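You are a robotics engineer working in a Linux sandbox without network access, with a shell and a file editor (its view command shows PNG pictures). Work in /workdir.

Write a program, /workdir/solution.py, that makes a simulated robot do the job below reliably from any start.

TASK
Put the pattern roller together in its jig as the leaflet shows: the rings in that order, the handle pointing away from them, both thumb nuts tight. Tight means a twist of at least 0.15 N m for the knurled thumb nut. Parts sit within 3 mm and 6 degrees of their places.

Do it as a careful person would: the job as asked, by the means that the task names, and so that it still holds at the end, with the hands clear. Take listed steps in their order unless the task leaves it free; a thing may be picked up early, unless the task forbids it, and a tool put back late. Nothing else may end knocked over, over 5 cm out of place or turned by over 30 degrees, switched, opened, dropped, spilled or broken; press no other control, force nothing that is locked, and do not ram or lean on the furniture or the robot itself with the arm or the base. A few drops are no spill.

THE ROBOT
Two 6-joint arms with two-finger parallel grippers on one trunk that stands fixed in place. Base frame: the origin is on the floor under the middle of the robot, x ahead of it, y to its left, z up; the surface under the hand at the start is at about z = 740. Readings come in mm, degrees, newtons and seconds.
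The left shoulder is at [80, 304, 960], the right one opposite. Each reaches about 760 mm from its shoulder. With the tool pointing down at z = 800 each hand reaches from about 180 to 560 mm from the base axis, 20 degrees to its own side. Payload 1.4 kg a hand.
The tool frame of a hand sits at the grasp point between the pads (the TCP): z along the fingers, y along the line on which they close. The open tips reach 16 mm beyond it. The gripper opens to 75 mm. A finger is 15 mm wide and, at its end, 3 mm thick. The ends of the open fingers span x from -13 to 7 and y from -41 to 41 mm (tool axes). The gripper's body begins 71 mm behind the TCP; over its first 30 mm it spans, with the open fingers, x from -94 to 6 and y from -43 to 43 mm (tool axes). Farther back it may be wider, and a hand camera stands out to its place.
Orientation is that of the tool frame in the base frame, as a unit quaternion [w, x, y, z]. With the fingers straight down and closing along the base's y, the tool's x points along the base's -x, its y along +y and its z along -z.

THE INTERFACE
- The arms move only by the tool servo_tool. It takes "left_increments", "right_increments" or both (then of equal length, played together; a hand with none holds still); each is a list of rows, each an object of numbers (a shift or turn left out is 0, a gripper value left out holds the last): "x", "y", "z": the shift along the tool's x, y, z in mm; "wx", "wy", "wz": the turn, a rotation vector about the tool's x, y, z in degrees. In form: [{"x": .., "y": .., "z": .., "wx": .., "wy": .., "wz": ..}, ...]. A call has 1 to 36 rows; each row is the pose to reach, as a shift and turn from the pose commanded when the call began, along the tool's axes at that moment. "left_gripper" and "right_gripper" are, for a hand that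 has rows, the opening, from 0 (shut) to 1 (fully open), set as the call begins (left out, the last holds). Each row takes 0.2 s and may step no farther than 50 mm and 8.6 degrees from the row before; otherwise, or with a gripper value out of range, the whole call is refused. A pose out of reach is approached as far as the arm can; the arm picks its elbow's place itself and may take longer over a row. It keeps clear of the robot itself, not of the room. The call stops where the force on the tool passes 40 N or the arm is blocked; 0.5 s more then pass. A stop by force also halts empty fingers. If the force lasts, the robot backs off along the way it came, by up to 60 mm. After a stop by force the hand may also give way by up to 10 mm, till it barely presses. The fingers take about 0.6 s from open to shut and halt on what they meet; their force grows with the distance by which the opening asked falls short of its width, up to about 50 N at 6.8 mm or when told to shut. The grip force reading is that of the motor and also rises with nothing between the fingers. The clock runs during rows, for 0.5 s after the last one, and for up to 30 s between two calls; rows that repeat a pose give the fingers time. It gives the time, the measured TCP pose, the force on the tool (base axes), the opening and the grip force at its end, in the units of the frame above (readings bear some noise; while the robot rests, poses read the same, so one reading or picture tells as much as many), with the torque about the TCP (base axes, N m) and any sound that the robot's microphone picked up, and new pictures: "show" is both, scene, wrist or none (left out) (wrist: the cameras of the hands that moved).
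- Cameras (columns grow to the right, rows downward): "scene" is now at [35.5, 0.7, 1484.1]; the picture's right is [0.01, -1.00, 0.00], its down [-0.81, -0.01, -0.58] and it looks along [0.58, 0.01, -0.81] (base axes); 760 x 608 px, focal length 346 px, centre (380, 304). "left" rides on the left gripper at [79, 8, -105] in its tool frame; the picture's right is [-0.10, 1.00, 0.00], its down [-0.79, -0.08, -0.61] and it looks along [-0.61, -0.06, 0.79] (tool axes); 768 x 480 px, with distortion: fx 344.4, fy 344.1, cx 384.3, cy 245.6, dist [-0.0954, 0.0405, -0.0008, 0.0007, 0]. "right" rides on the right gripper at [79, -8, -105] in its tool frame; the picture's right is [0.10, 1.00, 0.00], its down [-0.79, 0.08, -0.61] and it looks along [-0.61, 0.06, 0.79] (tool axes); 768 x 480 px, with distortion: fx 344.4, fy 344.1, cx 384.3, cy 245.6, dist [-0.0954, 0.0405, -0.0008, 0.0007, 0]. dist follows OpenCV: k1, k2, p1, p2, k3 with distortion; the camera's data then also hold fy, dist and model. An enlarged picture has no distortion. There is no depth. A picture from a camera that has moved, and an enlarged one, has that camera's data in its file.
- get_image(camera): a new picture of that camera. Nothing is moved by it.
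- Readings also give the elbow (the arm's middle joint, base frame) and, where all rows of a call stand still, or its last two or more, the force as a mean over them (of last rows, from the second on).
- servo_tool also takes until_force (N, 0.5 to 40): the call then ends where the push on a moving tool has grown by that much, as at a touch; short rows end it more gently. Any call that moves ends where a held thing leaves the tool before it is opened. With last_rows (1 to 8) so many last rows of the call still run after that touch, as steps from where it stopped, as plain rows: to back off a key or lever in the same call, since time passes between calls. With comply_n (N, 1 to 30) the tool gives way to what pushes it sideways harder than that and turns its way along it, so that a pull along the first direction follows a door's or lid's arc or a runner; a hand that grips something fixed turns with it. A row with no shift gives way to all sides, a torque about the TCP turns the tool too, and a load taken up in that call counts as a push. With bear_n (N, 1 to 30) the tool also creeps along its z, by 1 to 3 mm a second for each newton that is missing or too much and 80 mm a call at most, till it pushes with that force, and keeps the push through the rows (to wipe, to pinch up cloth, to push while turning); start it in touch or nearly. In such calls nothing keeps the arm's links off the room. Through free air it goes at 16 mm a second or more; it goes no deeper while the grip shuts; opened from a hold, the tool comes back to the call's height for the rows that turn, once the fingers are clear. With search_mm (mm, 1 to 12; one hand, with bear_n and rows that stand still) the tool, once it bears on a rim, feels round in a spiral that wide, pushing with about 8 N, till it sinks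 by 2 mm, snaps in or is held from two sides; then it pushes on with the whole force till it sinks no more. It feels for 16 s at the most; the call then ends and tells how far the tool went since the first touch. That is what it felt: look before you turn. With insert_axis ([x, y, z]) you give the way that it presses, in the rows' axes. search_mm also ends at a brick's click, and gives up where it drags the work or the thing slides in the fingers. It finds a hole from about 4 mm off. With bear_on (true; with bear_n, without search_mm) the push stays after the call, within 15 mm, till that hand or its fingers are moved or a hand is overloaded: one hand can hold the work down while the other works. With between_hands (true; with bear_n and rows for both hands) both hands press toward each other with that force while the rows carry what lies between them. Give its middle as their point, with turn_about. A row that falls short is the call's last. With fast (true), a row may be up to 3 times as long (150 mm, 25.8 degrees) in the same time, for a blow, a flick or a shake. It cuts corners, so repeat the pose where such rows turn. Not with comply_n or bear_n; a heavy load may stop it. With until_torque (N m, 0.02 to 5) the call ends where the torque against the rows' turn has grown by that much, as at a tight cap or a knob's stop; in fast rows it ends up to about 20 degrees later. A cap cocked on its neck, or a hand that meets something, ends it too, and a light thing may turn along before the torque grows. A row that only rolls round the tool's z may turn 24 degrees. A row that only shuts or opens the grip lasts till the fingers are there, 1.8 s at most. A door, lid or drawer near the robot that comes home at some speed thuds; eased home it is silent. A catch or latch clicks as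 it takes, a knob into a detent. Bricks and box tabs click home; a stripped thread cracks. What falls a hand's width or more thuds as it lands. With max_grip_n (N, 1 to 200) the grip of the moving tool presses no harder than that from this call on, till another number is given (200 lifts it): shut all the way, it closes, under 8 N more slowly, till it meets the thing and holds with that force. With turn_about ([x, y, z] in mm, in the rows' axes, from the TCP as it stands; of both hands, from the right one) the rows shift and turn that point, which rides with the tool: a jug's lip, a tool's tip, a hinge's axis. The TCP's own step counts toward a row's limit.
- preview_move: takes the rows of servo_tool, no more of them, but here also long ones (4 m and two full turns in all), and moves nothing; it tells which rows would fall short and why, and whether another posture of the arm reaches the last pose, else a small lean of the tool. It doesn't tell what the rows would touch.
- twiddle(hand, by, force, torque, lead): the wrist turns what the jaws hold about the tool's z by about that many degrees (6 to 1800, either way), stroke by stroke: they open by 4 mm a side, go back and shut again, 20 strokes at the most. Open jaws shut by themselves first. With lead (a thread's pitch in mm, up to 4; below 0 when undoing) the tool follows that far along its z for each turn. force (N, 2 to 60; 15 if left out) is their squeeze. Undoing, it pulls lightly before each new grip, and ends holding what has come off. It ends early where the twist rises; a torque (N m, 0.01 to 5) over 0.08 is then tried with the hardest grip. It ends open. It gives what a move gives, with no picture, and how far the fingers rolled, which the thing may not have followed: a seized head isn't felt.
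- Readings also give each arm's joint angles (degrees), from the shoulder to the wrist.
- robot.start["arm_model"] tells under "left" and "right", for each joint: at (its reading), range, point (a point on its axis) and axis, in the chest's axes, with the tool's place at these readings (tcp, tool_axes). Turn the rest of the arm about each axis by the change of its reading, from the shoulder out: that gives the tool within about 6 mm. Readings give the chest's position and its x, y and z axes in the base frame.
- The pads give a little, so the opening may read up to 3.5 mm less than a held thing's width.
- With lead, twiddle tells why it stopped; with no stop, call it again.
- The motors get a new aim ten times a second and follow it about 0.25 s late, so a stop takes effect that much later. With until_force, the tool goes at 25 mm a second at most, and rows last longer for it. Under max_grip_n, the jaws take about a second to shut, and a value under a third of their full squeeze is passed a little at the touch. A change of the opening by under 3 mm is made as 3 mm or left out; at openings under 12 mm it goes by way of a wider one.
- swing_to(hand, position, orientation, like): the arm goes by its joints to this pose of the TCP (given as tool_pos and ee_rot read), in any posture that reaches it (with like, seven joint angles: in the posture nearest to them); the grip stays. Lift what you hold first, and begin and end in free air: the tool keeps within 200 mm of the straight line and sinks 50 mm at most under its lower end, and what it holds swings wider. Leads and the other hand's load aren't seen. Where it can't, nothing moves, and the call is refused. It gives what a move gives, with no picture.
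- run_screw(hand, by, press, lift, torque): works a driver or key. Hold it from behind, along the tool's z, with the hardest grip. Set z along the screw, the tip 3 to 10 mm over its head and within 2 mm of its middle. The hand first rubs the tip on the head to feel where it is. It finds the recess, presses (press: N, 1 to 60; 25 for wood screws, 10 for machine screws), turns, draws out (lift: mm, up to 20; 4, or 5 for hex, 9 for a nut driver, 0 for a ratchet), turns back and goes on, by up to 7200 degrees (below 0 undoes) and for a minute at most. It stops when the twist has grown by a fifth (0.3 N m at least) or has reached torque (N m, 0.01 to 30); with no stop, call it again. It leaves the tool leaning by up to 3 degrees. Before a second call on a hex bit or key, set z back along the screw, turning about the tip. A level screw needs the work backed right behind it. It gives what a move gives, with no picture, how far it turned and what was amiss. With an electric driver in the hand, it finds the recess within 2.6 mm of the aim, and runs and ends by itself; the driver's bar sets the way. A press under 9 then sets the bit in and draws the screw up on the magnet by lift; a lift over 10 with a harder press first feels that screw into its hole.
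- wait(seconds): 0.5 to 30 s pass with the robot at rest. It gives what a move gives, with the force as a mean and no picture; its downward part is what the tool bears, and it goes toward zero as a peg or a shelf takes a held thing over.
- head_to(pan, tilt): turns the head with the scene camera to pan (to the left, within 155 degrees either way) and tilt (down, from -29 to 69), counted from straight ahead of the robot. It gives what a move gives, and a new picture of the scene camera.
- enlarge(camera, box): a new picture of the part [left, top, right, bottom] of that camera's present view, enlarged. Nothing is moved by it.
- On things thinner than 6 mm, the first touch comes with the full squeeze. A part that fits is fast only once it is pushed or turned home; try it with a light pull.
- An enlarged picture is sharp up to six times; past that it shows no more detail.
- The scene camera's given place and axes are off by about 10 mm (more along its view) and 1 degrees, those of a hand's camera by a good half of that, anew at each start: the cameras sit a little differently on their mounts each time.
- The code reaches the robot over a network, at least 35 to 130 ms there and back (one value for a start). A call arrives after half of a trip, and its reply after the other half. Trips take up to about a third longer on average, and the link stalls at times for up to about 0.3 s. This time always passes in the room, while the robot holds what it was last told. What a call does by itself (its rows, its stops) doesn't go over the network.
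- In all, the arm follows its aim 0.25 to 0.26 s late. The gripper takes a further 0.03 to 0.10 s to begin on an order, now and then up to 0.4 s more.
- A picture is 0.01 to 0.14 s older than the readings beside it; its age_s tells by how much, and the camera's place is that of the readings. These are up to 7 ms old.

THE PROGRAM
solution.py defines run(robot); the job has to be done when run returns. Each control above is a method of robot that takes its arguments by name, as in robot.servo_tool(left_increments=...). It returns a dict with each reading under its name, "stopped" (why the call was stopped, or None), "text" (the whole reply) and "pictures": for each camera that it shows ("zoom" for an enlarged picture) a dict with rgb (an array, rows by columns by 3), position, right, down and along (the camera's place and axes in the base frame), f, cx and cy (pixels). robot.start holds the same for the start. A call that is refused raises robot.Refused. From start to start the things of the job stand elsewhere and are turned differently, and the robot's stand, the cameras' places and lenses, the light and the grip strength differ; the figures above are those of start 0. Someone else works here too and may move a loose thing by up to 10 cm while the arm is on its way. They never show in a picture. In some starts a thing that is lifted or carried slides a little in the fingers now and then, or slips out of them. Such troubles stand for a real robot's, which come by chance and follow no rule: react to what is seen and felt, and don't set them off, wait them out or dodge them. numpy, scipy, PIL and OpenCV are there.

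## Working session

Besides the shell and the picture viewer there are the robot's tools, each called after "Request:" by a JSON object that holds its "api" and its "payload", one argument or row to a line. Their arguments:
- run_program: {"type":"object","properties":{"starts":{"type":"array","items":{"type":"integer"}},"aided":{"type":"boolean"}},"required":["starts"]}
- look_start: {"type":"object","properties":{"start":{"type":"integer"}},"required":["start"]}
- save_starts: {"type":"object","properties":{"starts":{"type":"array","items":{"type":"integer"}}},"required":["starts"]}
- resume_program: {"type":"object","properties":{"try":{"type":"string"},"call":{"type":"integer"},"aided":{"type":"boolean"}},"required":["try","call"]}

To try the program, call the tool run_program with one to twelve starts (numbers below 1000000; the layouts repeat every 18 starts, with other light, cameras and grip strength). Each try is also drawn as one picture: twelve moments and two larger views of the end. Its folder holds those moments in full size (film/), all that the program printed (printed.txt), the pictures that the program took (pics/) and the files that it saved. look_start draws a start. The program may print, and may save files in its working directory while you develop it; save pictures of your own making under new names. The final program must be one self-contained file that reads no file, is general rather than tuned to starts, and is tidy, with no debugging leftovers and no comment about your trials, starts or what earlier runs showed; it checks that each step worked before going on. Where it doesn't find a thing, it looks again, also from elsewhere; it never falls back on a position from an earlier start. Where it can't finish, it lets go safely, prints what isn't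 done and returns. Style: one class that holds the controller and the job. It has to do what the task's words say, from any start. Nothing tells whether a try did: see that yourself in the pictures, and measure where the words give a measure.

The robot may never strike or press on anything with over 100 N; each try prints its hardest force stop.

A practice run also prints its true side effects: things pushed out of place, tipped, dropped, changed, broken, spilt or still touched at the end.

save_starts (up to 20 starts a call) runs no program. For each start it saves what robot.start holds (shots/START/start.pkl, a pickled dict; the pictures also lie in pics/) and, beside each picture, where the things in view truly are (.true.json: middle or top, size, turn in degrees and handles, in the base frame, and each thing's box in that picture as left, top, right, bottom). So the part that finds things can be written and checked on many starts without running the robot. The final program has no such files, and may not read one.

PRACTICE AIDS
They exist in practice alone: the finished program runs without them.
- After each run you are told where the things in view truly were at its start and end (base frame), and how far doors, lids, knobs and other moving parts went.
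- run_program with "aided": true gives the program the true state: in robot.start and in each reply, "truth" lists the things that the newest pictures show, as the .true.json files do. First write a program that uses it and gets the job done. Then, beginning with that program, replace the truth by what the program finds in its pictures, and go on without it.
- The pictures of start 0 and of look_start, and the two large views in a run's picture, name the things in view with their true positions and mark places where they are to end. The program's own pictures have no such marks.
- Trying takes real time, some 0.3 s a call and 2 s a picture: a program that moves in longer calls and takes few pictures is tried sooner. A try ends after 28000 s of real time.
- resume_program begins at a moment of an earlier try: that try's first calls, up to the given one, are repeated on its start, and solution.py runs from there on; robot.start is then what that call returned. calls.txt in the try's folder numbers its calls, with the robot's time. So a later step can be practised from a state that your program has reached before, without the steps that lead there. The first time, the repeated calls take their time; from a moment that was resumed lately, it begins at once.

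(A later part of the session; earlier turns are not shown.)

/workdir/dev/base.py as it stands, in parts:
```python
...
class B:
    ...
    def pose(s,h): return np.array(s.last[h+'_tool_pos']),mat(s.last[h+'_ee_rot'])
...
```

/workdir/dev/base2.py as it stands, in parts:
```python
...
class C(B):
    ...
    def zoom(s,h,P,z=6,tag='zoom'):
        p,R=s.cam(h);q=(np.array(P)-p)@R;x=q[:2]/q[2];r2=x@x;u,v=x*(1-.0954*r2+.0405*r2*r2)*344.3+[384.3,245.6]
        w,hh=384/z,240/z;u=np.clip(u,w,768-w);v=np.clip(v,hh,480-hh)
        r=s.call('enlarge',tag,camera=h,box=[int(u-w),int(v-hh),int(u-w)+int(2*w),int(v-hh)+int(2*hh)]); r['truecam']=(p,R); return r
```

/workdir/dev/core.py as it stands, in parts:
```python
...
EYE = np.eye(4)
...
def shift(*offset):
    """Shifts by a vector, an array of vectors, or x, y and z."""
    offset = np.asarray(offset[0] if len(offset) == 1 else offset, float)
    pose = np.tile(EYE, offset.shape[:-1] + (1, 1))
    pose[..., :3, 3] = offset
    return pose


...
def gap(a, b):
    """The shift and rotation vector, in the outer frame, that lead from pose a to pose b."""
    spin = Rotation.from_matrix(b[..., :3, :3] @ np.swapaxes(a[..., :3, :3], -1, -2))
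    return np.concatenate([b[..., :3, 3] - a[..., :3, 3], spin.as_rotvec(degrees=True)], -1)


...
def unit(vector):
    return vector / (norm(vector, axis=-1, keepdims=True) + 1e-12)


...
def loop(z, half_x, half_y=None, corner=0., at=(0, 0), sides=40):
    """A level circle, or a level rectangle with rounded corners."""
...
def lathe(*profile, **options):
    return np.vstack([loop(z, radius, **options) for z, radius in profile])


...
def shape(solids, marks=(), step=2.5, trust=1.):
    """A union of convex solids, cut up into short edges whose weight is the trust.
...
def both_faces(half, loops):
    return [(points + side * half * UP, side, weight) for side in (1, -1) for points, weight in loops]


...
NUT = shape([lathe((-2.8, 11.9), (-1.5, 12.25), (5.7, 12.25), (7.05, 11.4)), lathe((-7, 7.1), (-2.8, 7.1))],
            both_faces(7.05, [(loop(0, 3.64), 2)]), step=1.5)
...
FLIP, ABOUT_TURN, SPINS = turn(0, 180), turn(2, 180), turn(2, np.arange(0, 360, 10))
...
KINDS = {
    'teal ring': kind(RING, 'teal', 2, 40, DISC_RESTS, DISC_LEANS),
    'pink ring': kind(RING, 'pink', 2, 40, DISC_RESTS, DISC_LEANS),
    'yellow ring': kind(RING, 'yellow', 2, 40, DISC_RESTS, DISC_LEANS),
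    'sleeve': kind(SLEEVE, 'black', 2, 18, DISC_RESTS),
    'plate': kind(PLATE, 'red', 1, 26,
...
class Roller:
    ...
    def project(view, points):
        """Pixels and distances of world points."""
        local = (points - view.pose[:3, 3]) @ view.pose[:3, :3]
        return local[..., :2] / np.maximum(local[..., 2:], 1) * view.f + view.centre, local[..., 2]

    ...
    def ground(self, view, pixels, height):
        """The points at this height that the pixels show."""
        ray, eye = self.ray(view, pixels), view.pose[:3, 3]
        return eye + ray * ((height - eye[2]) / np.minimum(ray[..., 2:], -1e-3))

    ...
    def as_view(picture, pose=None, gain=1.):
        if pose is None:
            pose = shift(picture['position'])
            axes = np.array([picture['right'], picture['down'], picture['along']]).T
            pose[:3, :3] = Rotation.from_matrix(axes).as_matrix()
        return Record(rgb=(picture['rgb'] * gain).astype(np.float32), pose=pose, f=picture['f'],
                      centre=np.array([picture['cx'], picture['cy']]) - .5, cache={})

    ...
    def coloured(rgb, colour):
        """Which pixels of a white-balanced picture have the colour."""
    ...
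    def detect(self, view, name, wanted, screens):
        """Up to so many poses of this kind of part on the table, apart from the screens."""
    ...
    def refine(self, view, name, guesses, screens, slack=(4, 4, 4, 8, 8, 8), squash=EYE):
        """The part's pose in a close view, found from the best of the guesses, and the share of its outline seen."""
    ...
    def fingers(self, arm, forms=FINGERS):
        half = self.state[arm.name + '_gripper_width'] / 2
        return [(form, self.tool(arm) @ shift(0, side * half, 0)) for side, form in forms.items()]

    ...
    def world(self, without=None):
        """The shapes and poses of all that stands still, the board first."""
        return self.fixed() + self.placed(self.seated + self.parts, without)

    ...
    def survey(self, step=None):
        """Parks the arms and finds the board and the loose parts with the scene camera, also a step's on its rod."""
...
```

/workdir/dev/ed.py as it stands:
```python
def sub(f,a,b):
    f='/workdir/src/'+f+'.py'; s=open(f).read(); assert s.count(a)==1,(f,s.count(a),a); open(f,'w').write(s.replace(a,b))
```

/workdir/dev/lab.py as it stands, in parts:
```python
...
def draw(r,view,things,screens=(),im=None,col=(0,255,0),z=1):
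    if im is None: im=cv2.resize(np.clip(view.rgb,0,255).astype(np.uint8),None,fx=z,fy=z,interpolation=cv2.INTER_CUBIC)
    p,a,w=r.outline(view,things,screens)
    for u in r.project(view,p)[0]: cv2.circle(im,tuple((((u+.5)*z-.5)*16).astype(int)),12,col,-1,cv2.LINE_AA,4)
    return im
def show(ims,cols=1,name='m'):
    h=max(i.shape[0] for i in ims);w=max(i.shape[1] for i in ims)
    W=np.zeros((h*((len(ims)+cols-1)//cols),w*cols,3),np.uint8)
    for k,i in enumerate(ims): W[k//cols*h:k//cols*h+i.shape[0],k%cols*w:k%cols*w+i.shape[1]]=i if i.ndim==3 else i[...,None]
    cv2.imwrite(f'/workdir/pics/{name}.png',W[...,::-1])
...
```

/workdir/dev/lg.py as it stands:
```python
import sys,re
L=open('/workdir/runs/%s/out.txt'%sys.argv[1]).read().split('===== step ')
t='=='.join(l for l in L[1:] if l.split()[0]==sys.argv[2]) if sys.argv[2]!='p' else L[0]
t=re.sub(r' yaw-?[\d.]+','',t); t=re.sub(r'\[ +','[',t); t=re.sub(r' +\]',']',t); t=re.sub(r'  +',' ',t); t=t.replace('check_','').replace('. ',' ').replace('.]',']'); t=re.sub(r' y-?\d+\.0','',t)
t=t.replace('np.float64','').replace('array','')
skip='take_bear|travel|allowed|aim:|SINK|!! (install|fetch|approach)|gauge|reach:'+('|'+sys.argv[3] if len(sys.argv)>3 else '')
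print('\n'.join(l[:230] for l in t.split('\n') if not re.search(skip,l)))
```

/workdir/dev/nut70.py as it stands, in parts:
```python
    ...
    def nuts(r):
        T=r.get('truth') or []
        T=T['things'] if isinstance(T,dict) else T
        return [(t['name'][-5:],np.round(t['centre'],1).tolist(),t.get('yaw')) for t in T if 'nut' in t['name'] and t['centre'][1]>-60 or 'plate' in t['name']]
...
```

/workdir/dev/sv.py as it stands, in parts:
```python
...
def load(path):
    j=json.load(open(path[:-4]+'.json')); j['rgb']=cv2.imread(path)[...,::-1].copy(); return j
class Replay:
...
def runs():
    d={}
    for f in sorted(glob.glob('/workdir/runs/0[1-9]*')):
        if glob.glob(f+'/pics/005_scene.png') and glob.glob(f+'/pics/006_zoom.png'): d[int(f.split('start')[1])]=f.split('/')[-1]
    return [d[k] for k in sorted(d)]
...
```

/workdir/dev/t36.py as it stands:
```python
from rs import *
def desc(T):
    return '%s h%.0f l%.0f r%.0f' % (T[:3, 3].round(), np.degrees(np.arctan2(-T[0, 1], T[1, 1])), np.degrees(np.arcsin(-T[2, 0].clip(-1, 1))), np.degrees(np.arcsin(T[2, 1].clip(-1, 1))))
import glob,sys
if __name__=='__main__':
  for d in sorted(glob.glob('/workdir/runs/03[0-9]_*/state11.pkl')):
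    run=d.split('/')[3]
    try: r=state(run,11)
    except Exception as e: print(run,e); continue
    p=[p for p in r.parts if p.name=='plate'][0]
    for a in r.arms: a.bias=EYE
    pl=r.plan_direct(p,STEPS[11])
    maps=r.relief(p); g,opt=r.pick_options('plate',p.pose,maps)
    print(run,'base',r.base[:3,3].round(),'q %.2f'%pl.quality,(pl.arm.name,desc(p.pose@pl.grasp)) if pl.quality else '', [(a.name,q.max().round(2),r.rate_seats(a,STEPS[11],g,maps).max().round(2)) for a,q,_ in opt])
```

View /workdir/pics/m.png

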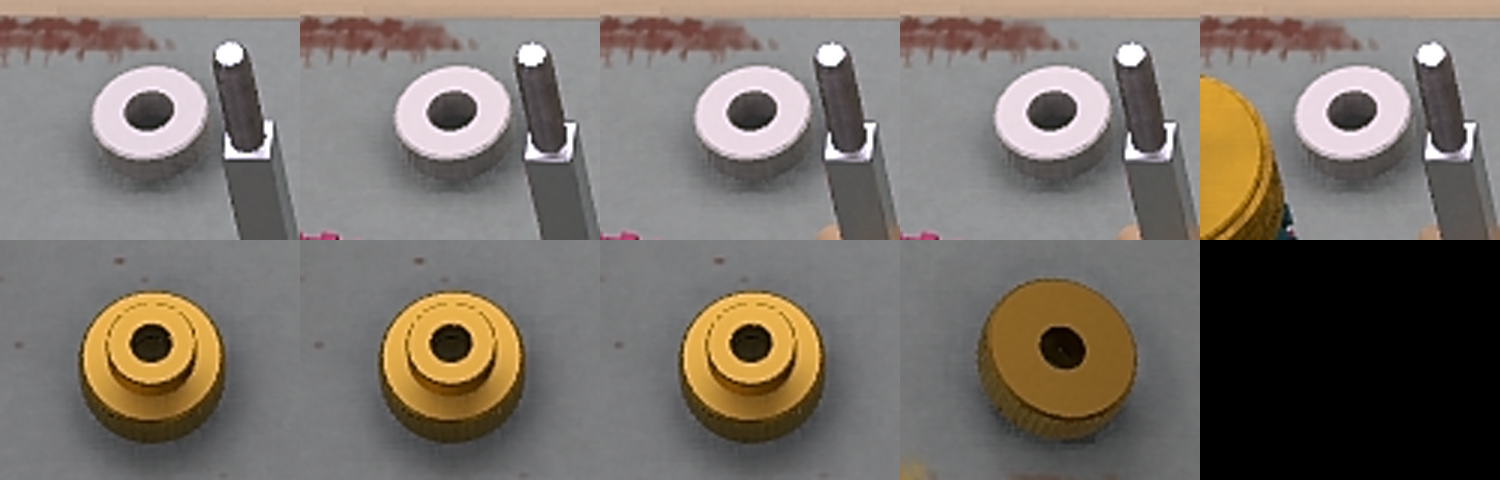

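```bash
cd /workdir/dev && sed -n 1,175p ../src/c_vision.py | grep -n "" | sed -n '1,175p' | cut -d: -f2- | sed -n '28,150p'; cat > t45.py <<'E'
from sv import *
import core
r=Roller.__new__(Roller)
def trial(draw_it=True):
    ims=[];res=[]
    for n in 1030,1047,1064,1067,1072:
        v=r.as_view(load('/workdir/runs/038_start54/pics/%d_zoom.png'%n))
        v.pose=shift(0,0,-752)@v.pose
        m=r.coloured(v.rgb,'yellow'); ys,xs=np.nonzero(cv2.erode(m.astype(np.uint8),np.ones((5,5))))
        px=np.array([xs.mean(),ys.mean()]); P=r.ground(v,px,7); e=v.pose[:3,3]
        d=v.f*24.5/(np.ptp(xs)+5)/(unit(P-e)@v.pose[:3,2]); pose=shift(e+unit(P-e)*d)@FLIP
        for k in range(2): pose,share=r.refine(v,'nut',[pose],[])
        res.append(share); ims.append(draw(r,v,[(KINDS['nut'].form,pose)],z=2)[200:800,450:1100])
    if draw_it: show(ims,3)
    return np.array(res)
if __name__=='__main__': print(trial())
E
python t45.py
```

```text
        """Which points lie behind the things, grown by the margin, as seen from the eye."""
        covered = np.zeros(len(points), bool)
        for form, pose in things:
            back = inv(pose)
            origin = carry(back, eye[None])[0]
            rays = carry(back, points) - origin
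            length = norm(rays, axis=1)
            for planes, ball in zip(form.planes, form.balls):
                middle = ball[:3] - origin
                near = np.flatnonzero(middle @ middle - (rays @ middle / length) ** 2 < (ball[3] + 2) ** 2)
                slope = rays[near] @ planes[:, :3].T
                cross = (margin - planes[:, :3] @ origin - planes[:, 3]) / np.where(abs(slope) < 1e-9, 1e-9, slope)
                enter = np.where(slope < 0, cross, 0).max(1)
                leave = np.where(slope < 0, 1, cross).min(1)
                covered[near[enter < np.minimum(leave, 1)]] = True
        return covered

    def outline(self, view, things, screens=()):
        """The edges of the things (pairs of shape and pose) that the view shows: points, directions, weights."""
        eye, found = view.pose[:3, 3], []
        for form, pose in things:
            sight = unit(carry(inv(pose), eye[None]) - form.point)
            facing = np.einsum('nkj,nj->nk', form.faces, sight)
            shown = (facing.max(1) > 0) & (form.crease | (facing.min(1) <= 0))
            shown &= ~(form.crease & (facing.min(1) > 0) & (facing.max(1) < .12))
            found.append(np.c_[carry(pose, form.point[shown]), form.along[shown] @ pose[:3, :3].T, form.weight[shown]])
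        found = np.vstack(found)
        pixels, distance = self.project(view, found[:, :3])
        found = found[(distance > 20) & (pixels > 4).all(1) & (pixels < np.array(view.rgb.shape[1::-1]) - 5).all(1)]
        found = found[~self.hidden(eye, found[:, :3], things, -.08)]
        found = found[~self.hidden(eye, found[:, :3], screens, .6)]
        return found[:, :3], found[:, 3:6], found[:, 6]

    def across(self, view, points, along):
        """Pixels of edge points, the edges' normals in the picture, and how much they are foreshortened."""
        pixels, distance = self.project(view, points)
        run = self.project(view, points + .1 * along)[0] - pixels
        return pixels, unit(run)[:, ::-1] * [1, -1], norm(run, axis=1) * 10 * distance / view.f

    @staticmethod
    def grain(view, scale):
        """The direction of the picture's edges as cosine and sine of twice their angle, at a reduced size."""
        if scale not in view.cache:
            small = cv2.resize(view.rgb, None, fx=1 / scale, fy=1 / scale, interpolation=cv2.INTER_AREA)
            small = cv2.GaussianBlur(np.log(small + 15), (0, 0), .7)
            dx, dy = cv2.Sobel(small, -1, 1, 0, scale=1 / 8), cv2.Sobel(small, -1, 0, 1, scale=1 / 8)
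            xx, yy, xy = (dx * dx).sum(2), (dy * dy).sum(2), (dx * dy).sum(2)
            field = np.dstack([xx - yy, 2 * xy]) / (xx + yy + .05 ** 2)[..., None]
            view.cache[scale] = cv2.GaussianBlur(field, (0, 0), .6)
        return view.cache[scale]

    def seek(self, view, things, radius, screens=()):
        """Slides the things across the view, by up to the radius, to where the picture has their edges.

        Gives the score and the shift."""
        points, along, weight = self.outline(view, things, screens)
        if len(points) < 12:
            return 0., EYE
        every = len(points) // 160 + 1
        points, along, weight = points[::every], along[::every], weight[::every]
        pixels, normal, seen = self.across(view, points, along)
        size = self.project(view, points.mean(0))[1] / view.f
        scale = int(np.clip(round(.4 / size), 1, 4))
        span = int(min(radius / size / scale + 1, 90))
        field = self.grain(view, scale)
        pattern = np.c_[normal[:, 0] ** 2 - normal[:, 1] ** 2, 2 * normal.prod(1)] * (weight * seen)[:, None]
        spots = ((pixels + .5) / scale - .5).round().astype(int)
        low, high = spots.min(0), spots.max(0) + 1
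        template = np.zeros((*(high - low)[::-1], 2), np.float32)
        np.add.at(template, tuple((spots - low).T[::-1]), pattern / (weight @ seen))
        window = cv2.warpAffine(field, np.c_[np.eye(2), span - low], tuple(map(int, high - low + 2 * span)))
        _, score, _, best = cv2.minMaxLoc(cv2.matchTemplate(window, template, cv2.TM_CCORR))
        return score, shift(view.pose[:3, :2] @ (np.array(best) - span) * scale * size)

    def align(self, view, things, slack, screens):
        """Searches widely for the motion of the things, about the eye, that lays them on the picture's edges."""
        points, along, weight = self.outline(view, things, screens)
        if len(points) < 12:
            return EYE
        eye, chance = view.pose[:3, 3], weight * self.across(view, points, along)[2]
        chosen = self.dice.choice(len(points), 240, p=chance / chance.sum())
        points, normal = points[chosen], self.across(view, points[chosen], along[chosen])[1]
        pattern = np.c_[normal[:, 0] ** 2 - normal[:, 1] ** 2, 2 * normal.prod(1)]
        best = np.zeros((1, 6))
        for scale, spread in ((8, 1), (8, .4), (6, .25), (4, .15), (4, .08), (3, .05)):
            steps = best[self.dice.integers(len(best), size=3000)] + self.dice.normal(size=(3000, 6)) * slack * spread
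            spin = Rotation.from_rotvec(steps[:, 3:], degrees=True).as_matrix()
            pixels = self.project(view, (points - eye) @ spin.transpose(0, 2, 1) + eye + steps[:, None, :3])[0]
            field = cv2.copyMakeBorder(self.grain(view, scale), 1, 1, 1, 1, cv2.BORDER_CONSTANT)
            score = (self.sample(field, (pixels + .5) / scale + .5) * pattern).sum(2).mean(1)
            best = steps[np.argsort(.003 * np.square(steps / slack).sum(1) - score)[:25]]
        return nudge(best[0], eye)

    def edges(self, view, pixels, normal, reach):
        """Offsets along the normals to the clearest edge within reach, and how clear it is (0 to 1)."""
        offsets = np.arange(-reach - 2, reach + 2.1, .5 if reach < 5 else 1.)
        line = pixels[:, None] + normal[:, None] * offsets[:, None]
        side = normal[:, None, ::-1] * [1, -1]
        colour = sum(self.sample(view.rgb, line + k * side) for k in (-1.5, 0, 1.5)) / 3
        lag = 2 if reach < 5 else 1
        slope = norm(colour[:, 2 * lag:] - colour[:, :-2 * lag], axis=2)
        offsets, rows = offsets[lag:-lag], np.arange(len(pixels))
        peaks = (slope[:, 1:-1] >= slope[:, :-2]) & (slope[:, 1:-1] > slope[:, 2:])
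        clear = slope / (slope + .12 * colour[:, lag:-lag].mean(2) + 4)
        best = (clear[:, 1:-1] * peaks * np.exp(-.5 * (offsets[1:-1] / reach) ** 2)).argmax(1) + 1
        before, top, after = slope[rows, best - 1], slope[rows, best], slope[rows, best + 1]
        between = np.clip((after - before) / (2 * (2 * top - before - after) + 1e-6), -.5, .5)
        strength = np.clip((clear[rows, best] - .2) / .35, 0, 1) * peaks[rows, best - 1]
        return offsets[best] + between * (offsets[1] - offsets[0]), strength

    def fit(self, views, things, pivot, slack, screens=(), reaches=(8, 5, 3, 2, 2)):
        """Moves the things, as one body, onto their edges in the views.

        Slack is how far the six freedoms about the pivot may be off. Gives the motion, the share of the
        outline that was found and the information matrix."""
        step, prior = np.zeros(6), np.diag(1 / np.square(slack))
        information, share = np.zeros((6, 6)), 0.
        for reach in reaches:
            motion = nudge(step, pivot)
            placed = [(form, motion @ pose) for form, pose in things]
            rows = []
            for view in views:
                points, along, weight = self.outline(view, placed, screens)
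[0.56 0.56 0.67 0.66 0.69]
```

View /workdir/pics/m.png

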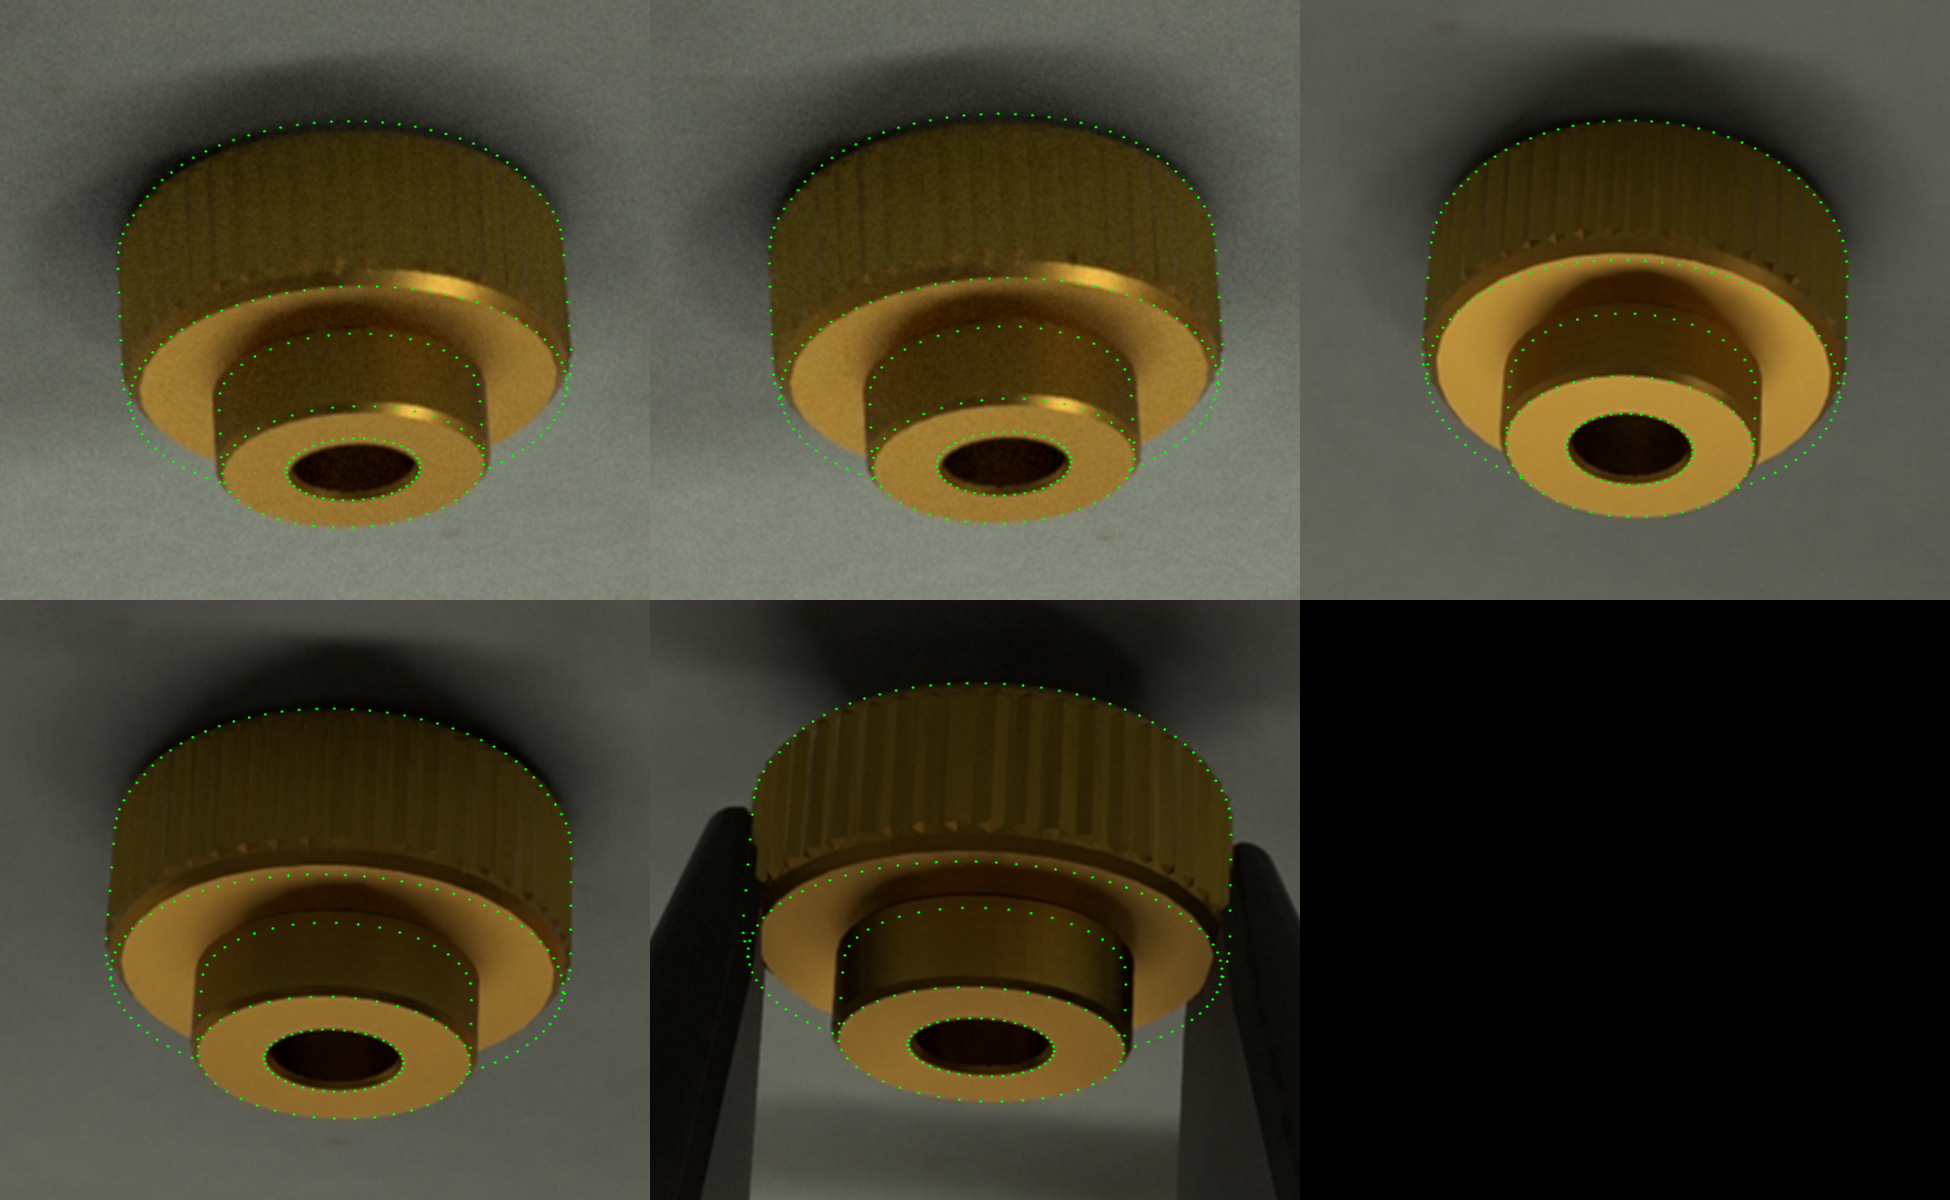

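```bash
cd /workdir/dev && sed -n 150,175p ../src/c_vision.py; cat > t46.py <<'E'
from sv import *
import core,pickle
r=Roller.__new__(Roller)
def start(path,att):
    v=r.as_view(load(path)); v.pose=shift(0,0,-752)@v.pose
    m=cv2.morphologyEx(r.coloured(v.rgb,'yellow').astype(np.uint8),cv2.MORPH_OPEN,np.ones((5,5)))
    n,lab,st,c=cv2.connectedComponentsWithStats(m)
    if n<2: return
    k=st[1:,4].argmax()+1
    if st[k,2]<110: return
    P=r.ground(v,c[k],-100); e=v.pose[:3,3]
    d=v.f*24.5/st[k,2]/(unit(P-e)@v.pose[:3,2]); pose=shift(e+unit(P-e)*d)@att
    if not 110<d<210: return
    for k in range(2): pose,share=r.refine(v,'nut',[pose],[])
    if share>.5: return v,pose,share,path
if __name__=='__main__':
    cases=[start('/workdir/runs/038_start54/pics/%d_zoom.png'%n,FLIP) for n in (1030,1047,1064,1067,1072)]
    for run,lo in ('038_start54',810),('038_start70',640),('038_start71',620),('038_start63',950):
        fs=sorted(glob.glob('/workdir/runs/%s/pics/*zoom.png'%run),key=lambda f:int(f.split('/')[-1].split('_')[0]))
        got=[]
        for f in fs:
            if int(f.split('/')[-1].split('_')[0])>lo and len(got)<14:
                try: c=start(f,EYE)
                except Exception: c=None
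                if c and c[2]>.62: got.append(c)
        cases+=got
    for c in cases: c[0].cache={}
    pickle.dump(cases,open('/tmp/nuts.pkl','wb'))
    print(len(cases),[(c[3].split('/')[-1][:-9],round(c[2],2),round(c[1][2,3])) for c in cases])
E
time python t46.py | sed 's/np.float64//g'
```

```text
                points, along, weight = self.outline(view, placed, screens)
                if len(points) < 8:
                    continue
                pixels, normal, seen = self.across(view, points, along)
                offset, strength = self.edges(view, pixels, normal, reach)
                distance = self.project(view, points)[1]
                pull = np.c_[normal, -(normal * (pixels - view.centre)).sum(1) / view.f] @ view.pose[:3, :3].T
                pull *= (view.f / distance)[:, None]
                twist = np.radians(np.cross(points - pivot - step[:3], pull))
                blur = np.hypot(.35, .04 * view.f / distance)
                rows.append(np.c_[pull, twist, offset, strength, weight * seen, blur])
            if not rows:
                return EYE, 0., information
            rows = np.vstack(rows)
            slopes, (offset, strength, weight, blur) = rows[:, :6], rows[:, 6:].T
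            change = np.zeros(6)
            for width in np.geomspace(reach, max(.5, reach / 4), 5):
                miss = offset - slopes @ change
                trust = strength * weight * min(.2, 60 / weight.sum()) / blur ** 2 / (1 + (miss / width) ** 2) ** 2
                information = slopes.T @ (slopes * trust[:, None])
                change = np.linalg.solve(information + prior, slopes.T @ (trust * offset) - prior @ step)
            step = step + change
            share = (strength * (abs(offset - slopes @ change) < 2.5 * blur)) @ weight / weight.sum()
        return nudge(step, pivot), share, information

58 [('1030', (0.57), 2), ('1047', (0.56), 2), ('1064', (0.67), 10), ('1067', (0.65), 11), ('1072', (0.66), 17), ('826', (0.89), 3), ('829', (0.89), 4), ('834', (0.63), 8), ('854', (0.86), 4), ('857', (0.87), 3), ('864', (0.63), 8), ('882', (0.83), 137), ('1081', (0.94), 13), ('1099', (0.85), 9), ('1101', (0.82), 9), ('1108', (0.79), 16), ('1113', (0.86), 131), ('1115', (0.85), 131), ('1117', (0.84), 132), ('682', (0.84), 13), ('685', (0.85), 13), ('692', (0.78), 20), ('707', (0.76), 147), ('710', (0.8), 146), ('851', (0.84), 11), ('853', (0.88), 11), ('860', (0.8), 19), ('865', (0.98), 140), ('867', (0.97), 139), ('869', (0.98), 139), ('872', (0.77), 152), ('874', (0.77), 149), ('877', (0.87), 146), ('674', (0.87), 14), ('677', (0.89), 13), ('683', (0.75), 22), ('694', (0.78), 154), ('696', (0.8), 152), ('699', (0.82), 151), ('834', (0.89), 10), ('836', (0.83), 10), ('842', (0.65), 15), ('853', (0.66), 146), ('855', (0.65), 144), ('858', (0.86), 148), ('1023', (0.72), 14), ('1027', (0.7), 13), ('1040', (0.76), 12), ('1049', (0.78), 2), ('1052', (0.81), 4), ('1059', (0.74), 8), ('1075', (0.74), 139), ('1079', (0.75), 137), ('1082', (0.79), 134), ('1258',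 (0.71), 11), ('1261', (0.7), 11), ('1268', (0.69), 17), ('1287', (0.76), 151)]
real	0m15.856s
user	0m15.267s
sys	0m1.191s
```

```bash
cd /workdir/dev && cat > t47.py <<'E'
from sv import *
import core,pickle
r=Roller.__new__(Roller); cases=pickle.load(open('/tmp/nuts.pkl','rb'))
def model(z0,r0,z1,rc,zc):
    return shape([lathe((z0, r0), (z1, 12.25), (5.7, 12.25), (7.05, 11.4)), lathe((-7, 7.1),(zc,rc), (z0, rc))], both_faces(7.05, [(loop(0, 3.64), 2)]), step=1.5)
def ev(form):
    KINDS['nut'].form=form; out=[]
    for v,pose,share,path in cases:
        p,s=r.refine(v,'nut',[pose],[]); out.append(np.r_[s,gap(pose,p)[2],norm(gap(pose,p)[:2]),norm(gap(pose,p)[3:5])])
    return np.array(out)
high=np.array([c[1][2,3]>100 for c in cases]); 
for par in (-2.8,11.9,-1.5,7.1,-6),(-2,11.4,-.7,7.5,-6.6),(-2,11.4,-1.1,7.5,-6.6),(-2.1,11.4,-1.2,7.45,-6.6),(-2.2,11.4,-1.3,7.45,-6.6),(-2.3,11.5,-1.4,7.45,-6.6),(-2.05,11.3,-.9,7.45,-6.6):
    o=ev(model(*par)); print(par,'flip',o[:5,0],'low',o[5:][~high[5:]].mean(0),o[5:][~high[5:],0].min().round(2),'high',o[high].mean(0),o[high,0].min().round(2))
ims=[]
for form in model(-2.8,11.9,-1.5,7.1,-6),model(-2,11.4,-1.1,7.5,-6.6):
    KINDS['nut'].form=form
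    for k in 0,7,22,42:
        v,pose,_,_=cases[k]; p,s=r.refine(v,'nut',[pose],[]); u=(r.project(v,p[:3,3])[0]*2).astype(int)
        ims.append(draw(r,v,[(form,p)],z=2)[max(0,u[1]-230):u[1]+230,u[0]-250:u[0]+250])
show(ims,4)
E
python t47.py
```

```text
(-2.8, 11.9, -1.5, 7.1, -6) flip [0.56 0.55 0.67 0.66 0.66] low [ 0.79 -0.03  0.21  0.11] 0.61 high [ 0.82 -0.01  0.07  0.14] 0.66
(-2, 11.4, -0.7, 7.5, -6.6) flip [0.88 0.88 0.94 0.95 0.9 ] low [0.91 0.52 1.22 0.35] 0.74 high [0.9  0.76 1.93 0.49] 0.75
(-2, 11.4, -1.1, 7.5, -6.6) flip [0.91 0.9  0.92 0.95 0.9 ] low [0.91 0.41 1.2  0.34] 0.77 high [0.9  0.62 1.92 0.48] 0.75
(-2.1, 11.4, -1.2, 7.45, -6.6) flip [0.9  0.91 0.94 0.96 0.92] low [0.9  0.28 1.29 0.37] 0.72 high [0.9  0.52 2.08 0.59] 0.73
(-2.2, 11.4, -1.3, 7.45, -6.6) flip [0.84 0.8  0.88 0.87 0.79] low [0.85 0.19 1.3  0.37] 0.76 high [0.87 0.28 1.67 0.51] 0.73
(-2.3, 11.5, -1.4, 7.45, -6.6) flip [0.77 0.74 0.81 0.81 0.75] low [0.81 0.16 0.9  0.33] 0.69 high [0.83 0.2  1.16 0.44] 0.69
(-2.05, 11.3, -0.9, 7.45, -6.6) flip [0.87 0.88 0.96 0.95 0.94] low [0.91 0.52 1.2  0.34] 0.74 high [0.89 0.67 1.73 0.46] 0.71
```

View /workdir/pics/m.png

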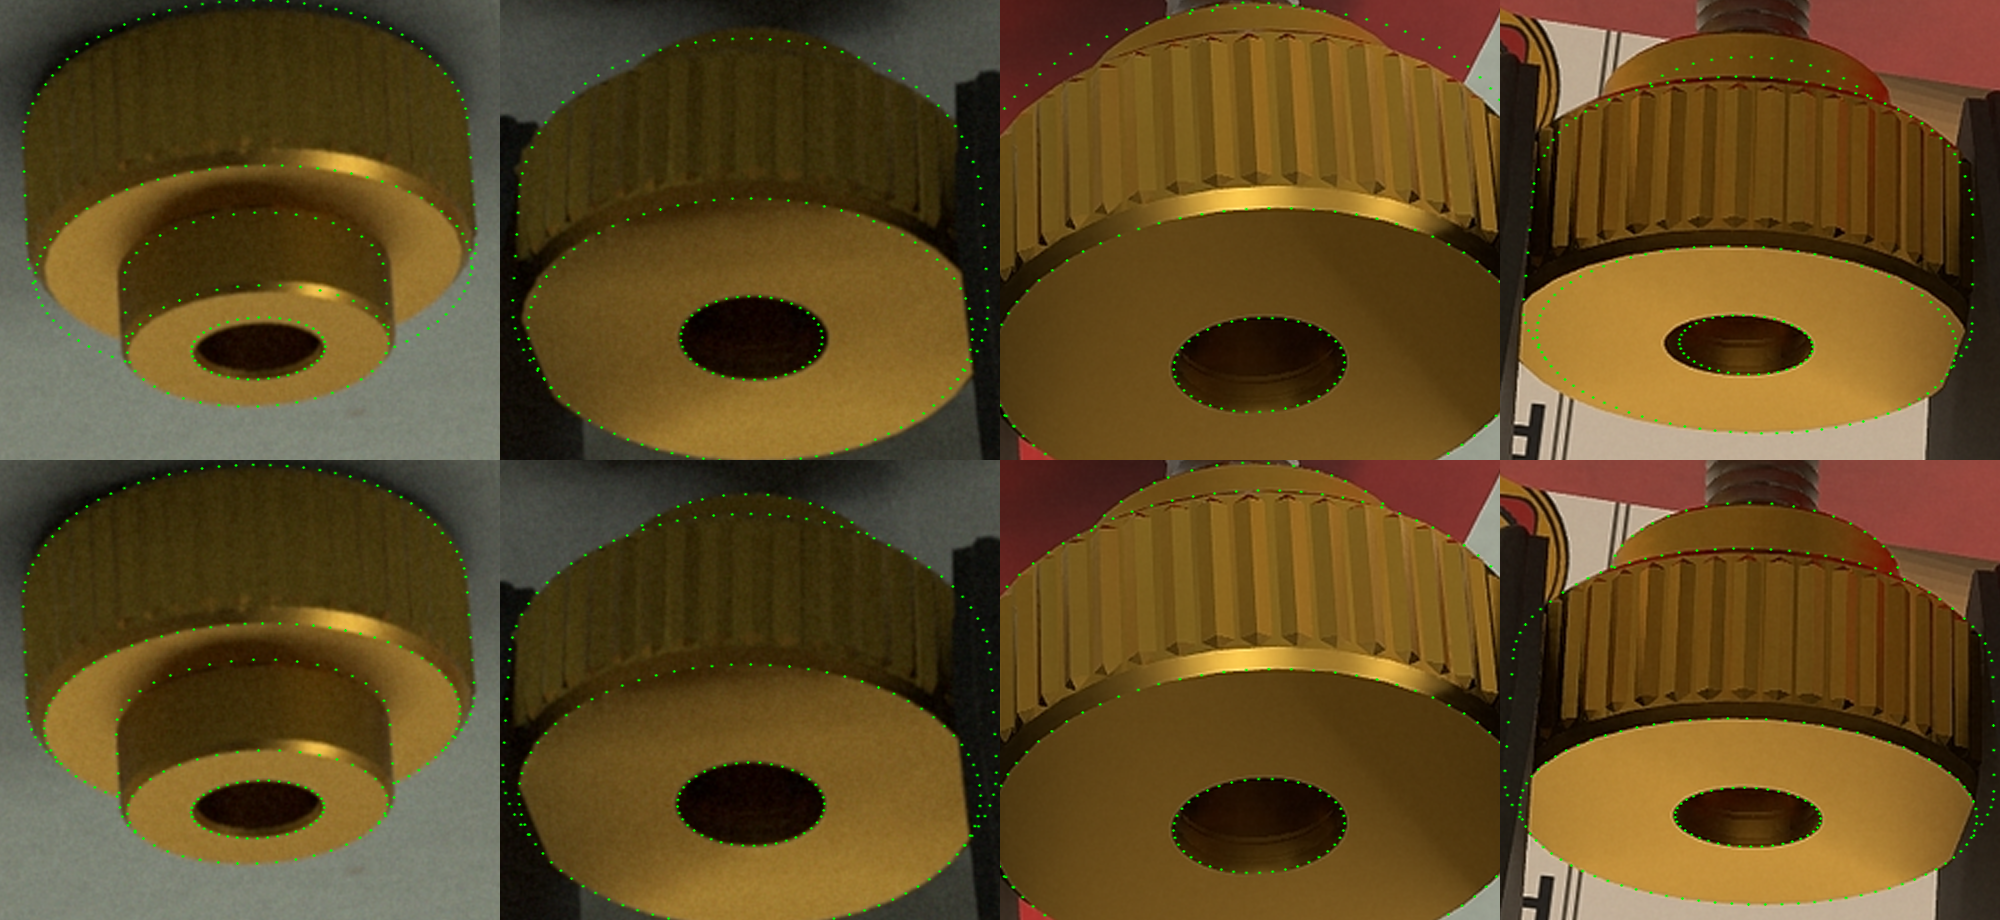

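```bash
cd /workdir/dev && cat > e5.py <<'E'
from ed import sub
sub('b_models', """NUT = shape([lathe((-2.8, 11.9), (-1.5, 12.25), (5.7, 12.25), (7.05, 11.4)), lathe((-7, 7.1), (-2.8, 7.1))],""",
 """NUT = shape([lathe((-2, 11.4), (-1.1, 12.25), (5.7, 12.25), (7.05, 11.4)), lathe((-7, 7.1), (-6.6, 7.5), (-2, 7.5))],""")
sub('b_models', """# Where to feel for a hole""", """# The agreement with a picture from which on a find may be a part, and that from which on it surely is one.
LIKELY, CERTAIN = .6, .78
# Where to feel for a hole""")
sub('e_parts', "sum(score > .68 for", "sum(score > CERTAIN for")
sub('e_parts', "if score > .6 and all(", "if score > LIKELY and all(")
sub('i_look', "found += [(.7, part.pose) for", "found += [(CERTAIN - .03, part.pose) for")
sub('i_look', """        for x, y in (100, 20), (100, 130)""", """        found = []
        for x, y in (100, 20), (100, 130)""")
sub('i_look', """            for _, pose in self.detect(view, name, 1, self.world()[1:] + self.fingers(arm)):
                self.parts.append(Record(name=name, pose=pose))
                return
        raise RuntimeError('it is nowhere to be seen')
""", """            found += self.detect(view, name, 1, self.world()[1:] + self.fingers(arm))
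            if any(score > CERTAIN for score, _ in found):
                break
        if not found:
            raise RuntimeError('it is nowhere to be seen')
        self.parts.append(Record(name=name, pose=max(found, key=lambda item: item[0])[1]))
""")
sub('j_work', """            if not plan.quality:
                raise RuntimeError('no hand""", """            if not plan.quality:
                self.doubted += [part.pose[:3, 3] for part in parts]
                raise RuntimeError('no hand""")
sub('y_main', "for attempt in range(7):", "for attempt in range(10):")
sub('k_nuts', '''"""Runs a nut down its stud, stroke by stroke, till a new stroke meets the full twist at once."""''',
 '''"""Runs a nut down its stud, stroke by stroke, till a new stroke soon meets the full twist.

        The pads may slide some way round a tight nut before they bite, so each further stop may come later."""''')
sub('k_nuts', "unseen = total = 0.", "unseen = total = stops = 0")
sub('k_nuts', "plan, part, 40, 4.,", "plan, part, 45, 4.,")
sub('k_nuts', "unseen, total = unseen + turned, total + max(turned, 60)", "unseen, total, stops = unseen + turned, total + max(turned, 60), stops + 1 if stopped else 0")
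sub('k_nuts', "if stopped and turned < 18 and height < 1.2:", "if turned < 18 * stops and height < 1.2:")
E
python e5.py && cat > t48.py <<'E'
from sv import *
import core,pickle
r=Roller.__new__(Roller); cases=pickle.load(open('/tmp/nuts.pkl','rb'))
old=shape([lathe((-2.8, 11.9), (-1.5, 12.25), (5.7, 12.25), (7.05, 11.4)), lathe((-7, 7.1), (-2.8, 7.1))], both_faces(7.05, [(loop(0, 3.64), 2)]), step=1.5)
o=[]
for v,pose,share,path in cases[5:]:
    KINDS['nut'].form=NUT
    for k in range(3): pose,s=r.refine(v,'nut',[pose],[])
    KINDS['nut'].form=old; p,s0=r.refine(v,'nut',[pose],[])
    o.append(np.r_[s0,s,v.pose[:3,:3].T@gap(p,pose)[:3]])
print(np.percentile(o,(0,25,50,75,100),axis=0))
E
python t48.py; cat ../src/d_scene.py | sed -n 1,75p
```

```text
[[ 0.68  0.79 -0.25 -0.09 -1.63]
 [ 0.77  0.89 -0.01 -0.03  0.02]
 [ 0.8   0.91 -0.   -0.01  0.12]
 [ 0.86  0.96  0.01  0.    0.25]
 [ 0.98  0.99  0.04  0.07  0.52]]
    # ---------------------------------------------------------------- the scene camera

    @staticmethod
    def as_view(picture, pose=None, gain=1.):
        if pose is None:
            pose = shift(picture['position'])
            axes = np.array([picture['right'], picture['down'], picture['along']]).T
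            pose[:3, :3] = Rotation.from_matrix(axes).as_matrix()
        return Record(rgb=(picture['rgb'] * gain).astype(np.float32), pose=pose, f=picture['f'],
                      centre=np.array([picture['cx'], picture['cy']]) - .5, cache={})

    def mosaic(self, whole, corners):
        """The part of the scene camera's view that holds the corners, stitched from enlarged pictures."""
        size = np.array(whole.rgb.shape[1::-1])
        tile, pixels = size // 4, self.project(whole, corners)[0].clip(0, size)
        count = np.ceil(np.ptp(pixels, axis=0) / tile).astype(int)
        first = np.clip((pixels.min(0) + pixels.max(0) - count * tile) / 2, 0, size - count * tile).astype(int)
        rows = []
        for row in range(count[1]):
            rows.append([])
            for column in range(count[0]):
                left, top = map(int, first + tile * (column, row))
                box = [left, top, left + int(tile[0]), top + int(tile[1])]
                piece = self.as_view(self.robot.enlarge(camera='scene', box=box)['pictures']['zoom'])
                small = cv2.resize(piece.rgb, tuple(map(int, tile)), interpolation=cv2.INTER_AREA)
                plain = whole.rgb[box[1]:box[3], box[0]:box[2]]
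                fair = (np.maximum(small, plain) < 245) & (small > 15)
                rows[-1].append(piece.rgb * np.median(plain[fair] / small[fair]))
                if not row and not column:
                    view = piece
        view.rgb, view.pose = np.vstack([np.hstack(row) for row in rows]), whole.pose
        return view

    def find_board(self, view):
        """The board's pose in the frame of the view, or None. It is the large oblong less red than the table."""
        x, y = np.mgrid[100:850:5, -700:700:5]
        pixels = self.project(view, np.dstack([x, y, np.full(x.shape, BOARD_HEIGHT)]))[0]
        soft = cv2.GaussianBlur(view.rgb, (0, 0), 1.5) + 5
        redness = np.log(soft[..., 0] / soft[..., 1])
        plan = self.sample(redness, pixels).clip(*np.percentile(redness, (3, 90)))
        inner, outer = cv2.blur(plan, (152, 60)), cv2.blur(plan, (164, 72))
        spot = np.unravel_index(np.where(x > 300, outer - inner, -1).argmax(), plan.shape)
        border = (outer[spot] * 164 * 72 - inner[spot] * 152 * 60) / (164 * 72 - 152 * 60)
        mask = cv2.GaussianBlur((redness < (border + inner[spot]) / 2) * np.float32(200), (0, 0), 3)
        stencil = Record(**{**vars(view), 'rgb': np.dstack([mask] * 3)})
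        pose = shift(x[spot], y[spot], BOARD_HEIGHT)
        slack = (30, 30, 30, 2, 2, 5)
        pose = self.fit([stencil], [(BOARD_TOP, pose)], pose[:3, 3], slack, reaches=(60, 40, 20, 10, 5))[0] @ pose
        motion, share, _ = self.fit([view], self.fixed(pose), pose[:3, 3], slack, reaches=(4, 3, 2, 2))
        return motion @ pose if share > .35 else None

    @staticmethod
    def fixed(board=EYE):
        return [(BOARD, board), (FITTINGS, board), (FRAME, board @ JIG)]

    def white_gain(self, view):
        """The gains that turn the board's top into a set grey."""
        x, y = np.mgrid[-140:141:10, -370:371:10]
        pixels, distance = self.project(view, np.dstack([x, y, 0 * x]))
        shown = (distance > 0) & (pixels > 0).all(-1) & (pixels < view.rgb.shape[1::-1]).all(-1)
        return 128 / np.median(self.sample(view.rgb, pixels)[shown], axis=0)

    def find_leaflet(self, view):
        """A shape around the leaflet, which leans behind the board and is paler than the table."""
        x, y = np.mgrid[158:330:2, -400:400:2]
        plan = np.log(self.sample(view.rgb, self.project(view, np.dstack([x, y, np.full(x.shape, TABLE)]))[0]) + 8)
        pale = cv2.morphologyEx(np.uint8(plan[..., 0] - plan[..., 2] < .13), cv2.MORPH_CLOSE, np.ones((7, 7)))
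        _, labels = cv2.connectedComponents(cv2.morphologyEx(pale, cv2.MORPH_OPEN, np.ones((15, 15))))
        sheet = (labels > 0) & (labels == np.bincount(labels[-1], labels[-1] > 0).argmax())
        foot = np.vstack([np.c_[x[sheet] - 4, y[sheet]], (330, -300), (330, 300), (440, -300), (440, 300)])
        foot = np.c_[foot[ConvexHull(foot).vertices], np.full(len(ConvexHull(foot).vertices), TABLE)]
        return shape([np.vstack([foot, foot + (110, 0, 257)])], step=500)
```

```bash
cd /workdir/dev && cat > t49.py <<'E'
from sv import *
import core
allruns=sorted(set(runs()+['038_start54','038_start63','038_start70','038_start71']))
for run in allruns[int(sys.argv[1])::2]:
    r=Roller.__new__(Roller); r.robot=Replay(run,0); r.dice,r.shunned,r.doubted,r.parts,r.seated,r.arms=np.random.default_rng(0),[],[],[],[],[]
    old=r.identify; seen=[]
    def ident(view,name,pixel,screens):
        sh,P=old(view,name,pixel,screens); seen.append((name,sh,P)); return sh,P
    r.identify=ident; t=time.time()
    try: r.survey()
    except Exception as e: print(run,'ERR',repr(e)[:60]); continue
    took=lambda P: any(norm(P[:3,3]-p.pose[:3,3])<12 for p in r.parts)
    print(run,len(r.parts),'%.0fs'%(time.time()-t),'; '.join('%s%s %.2f %s'%('+' if took(P) else '-',n,s,P[:2,3].round().astype(int)) for n,s,P in seen if s>.6 and (s<.79 or not took(P))),flush=True)
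E
python -c "import lab"; (OMP_NUM_THREADS=1 timeout 560 python t49.py 0 > /tmp/a.txt 2>&1 & sleep 3; OMP_NUM_THREADS=1 timeout 560 python t49.py 1 > /tmp/b.txt 2>&1; wait); sort /tmp/a.txt /tmp/b.txt
```

```text
030_start9 14 5s +pink ring 0.76 [ 42 207]; +pink ring 0.75 [ 84 137]
035_start42 14 4s +pink ring 0.74 [-131  230]; +pink ring 0.73 [132  78]
035_start45 14 18s +pink ring 0.77 [ 84 137]; +pink ring 0.78 [ 42 207]; +handle 0.76 [-175 -138]; +handle 0.76 [-175 -138]; +handle 0.76 [-175 -138]
035_start46 14 4s +pink ring 0.76 [ 75 219]; +pink ring 0.75 [-143   43]
035_start47 14 3s +pink ring 0.78 [-140  146]
037_start53 14 17s +pink ring 0.79 [-13  95]; +handle 0.75 [ 117 -239]; +handle 0.72 [ 118 -239]; +handle 0.78 [ 117 -239]; +handle 0.78 [ 117 -239]; +handle 0.73 [ 118 -239]
038_start54 14 19s +pink ring 0.79 [-45 125]; +pink ring 0.76 [-107  201]; +handle 0.74 [ -81 -238]; +handle 0.61 [ -82 -237]; +handle 0.73 [ -81 -238]; +handle 0.69 [ -81 -238]; -bush 0.65 [ 251 -221]
038_start63 14 5s +pink ring 0.78 [ 84 137]; +pink ring 0.76 [ 42 207]
038_start70 14 5s +pink ring 0.76 [-26 192]; +pink ring 0.77 [  5 100]; +bush 0.78 [ 141 -139]
038_start71 14 18s +pink ring 0.76 [-33 200]; +pink ring 0.77 [-13  95]; +handle 0.75 [ 117 -239]; +handle 0.75 [ 117 -239]; +handle 0.74 [ 117 -239]; +handle 0.77 [ 117 -239]
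```

```bash
cd /workdir/dev && python - <<'E'
from ed import sub
sub('b_models', "LIKELY, CERTAIN = .6, .78", "LIKELY, CERTAIN = .6, .75")
sub('i_look', "found += [(CERTAIN - .03, part.pose) for", "found += [(CERTAIN - .02, part.pose) for")
E
python lg.py 035_start48 5 'check_aim|check_hold|travel|bearings' | cut -c1-200 | head -24; cat ../runs/035_start48/printed.txt; echo; python lg.py 026_start3 9 'check_aim|check_hold|travel|bearings' | cut -c1-200 | head
```

```text
5 handle time 412.7 real 768 TRUE [0 0 71] t0
 plan handle right q0.87 open 37 [54.1 -337.6 17.8] h6 l40 r-0 
 423.0 inspect: handle [96.6 -333 12] ax[-0 -0] moved [0.4 0.4 -0 0 0 1.2] #90 TRUE [45 -339 12] t0 [92]
 426.6 inspect: handle [96.9 -333.6 12] ax[-0 -0] moved [0.3 -0.7 0 0 -0 -0] #91 TRUE [45 -339 12] t0 [93]
 433.9 hold: slid [-0.2 -0.2 -0.2 -0] w 20.8 F [1 0 -2] #92 TRUE [45 -339 20] t0 [85]
 release at [35.5 -47.3 71.1] h90 l39 r-1 [35.8 -5.2 65.6] ax[-0.2 0.1]
 469.5 find_on_rod: 0.20093401433817348 score 0.70 at seat 0.70 median 0.20 #108 TRUE [0 -76 63] t2 [54 54 37]

Step 1, bush: it is not where it was
Step 10, bush: it doesn't sit in the fingers as it should
The roller is put together and both nuts are tight.

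9 bush time 439.5 real 786 TRUE [0 0 71] t0
 plan bush right q0.19 open 37 [76.9 22.8 17.9] h1 l5 r-0 to [-103.1 -179.6 4] ax[0 0]
 449.0 inspect: bush [77.7 22.9 4.1] ax[0 0] moved [-0.2 0.1 -0 0 0 -0] #127 TRUE [78 23 4] t0 [89]
 451.1 inspect: bush [77.7 21.9 4.1] ax[0 0] moved [-0 -1 0 -0 0 0] #128 TRUE [78 23 4] t0 [90]
 456.9 hold: slid [0.4 0 -0 0.7] w 19.7 F [-1 -1 -2] #129 TRUE [78 22 27] t0 [93]
 456.9 pick: True [89 90 93]
 release at [-103.4 -179.3 18.2] h74 l6 r0 [-103.3 -178.5 4.4] ax[0.3 -0.1]
 467.4 inspect: bush [-103.1 -178.6 4.1] ax[-0 0] moved [0.2 -0.1 -0.4 -0.1 -0.3 0] #130 TRUE [-103 -179 4] t0 [92]
 plan bush right q0.89 open 37 [-103.4 -181.1 18.7] h84 l20 r-0 
 470.5 inspect: bush [-103 -179.6 4.1] ax[0 0] moved [0.1 -1 -0 0 0 -0] #131 TRUE [-103 -179 4] t0 [95]
```

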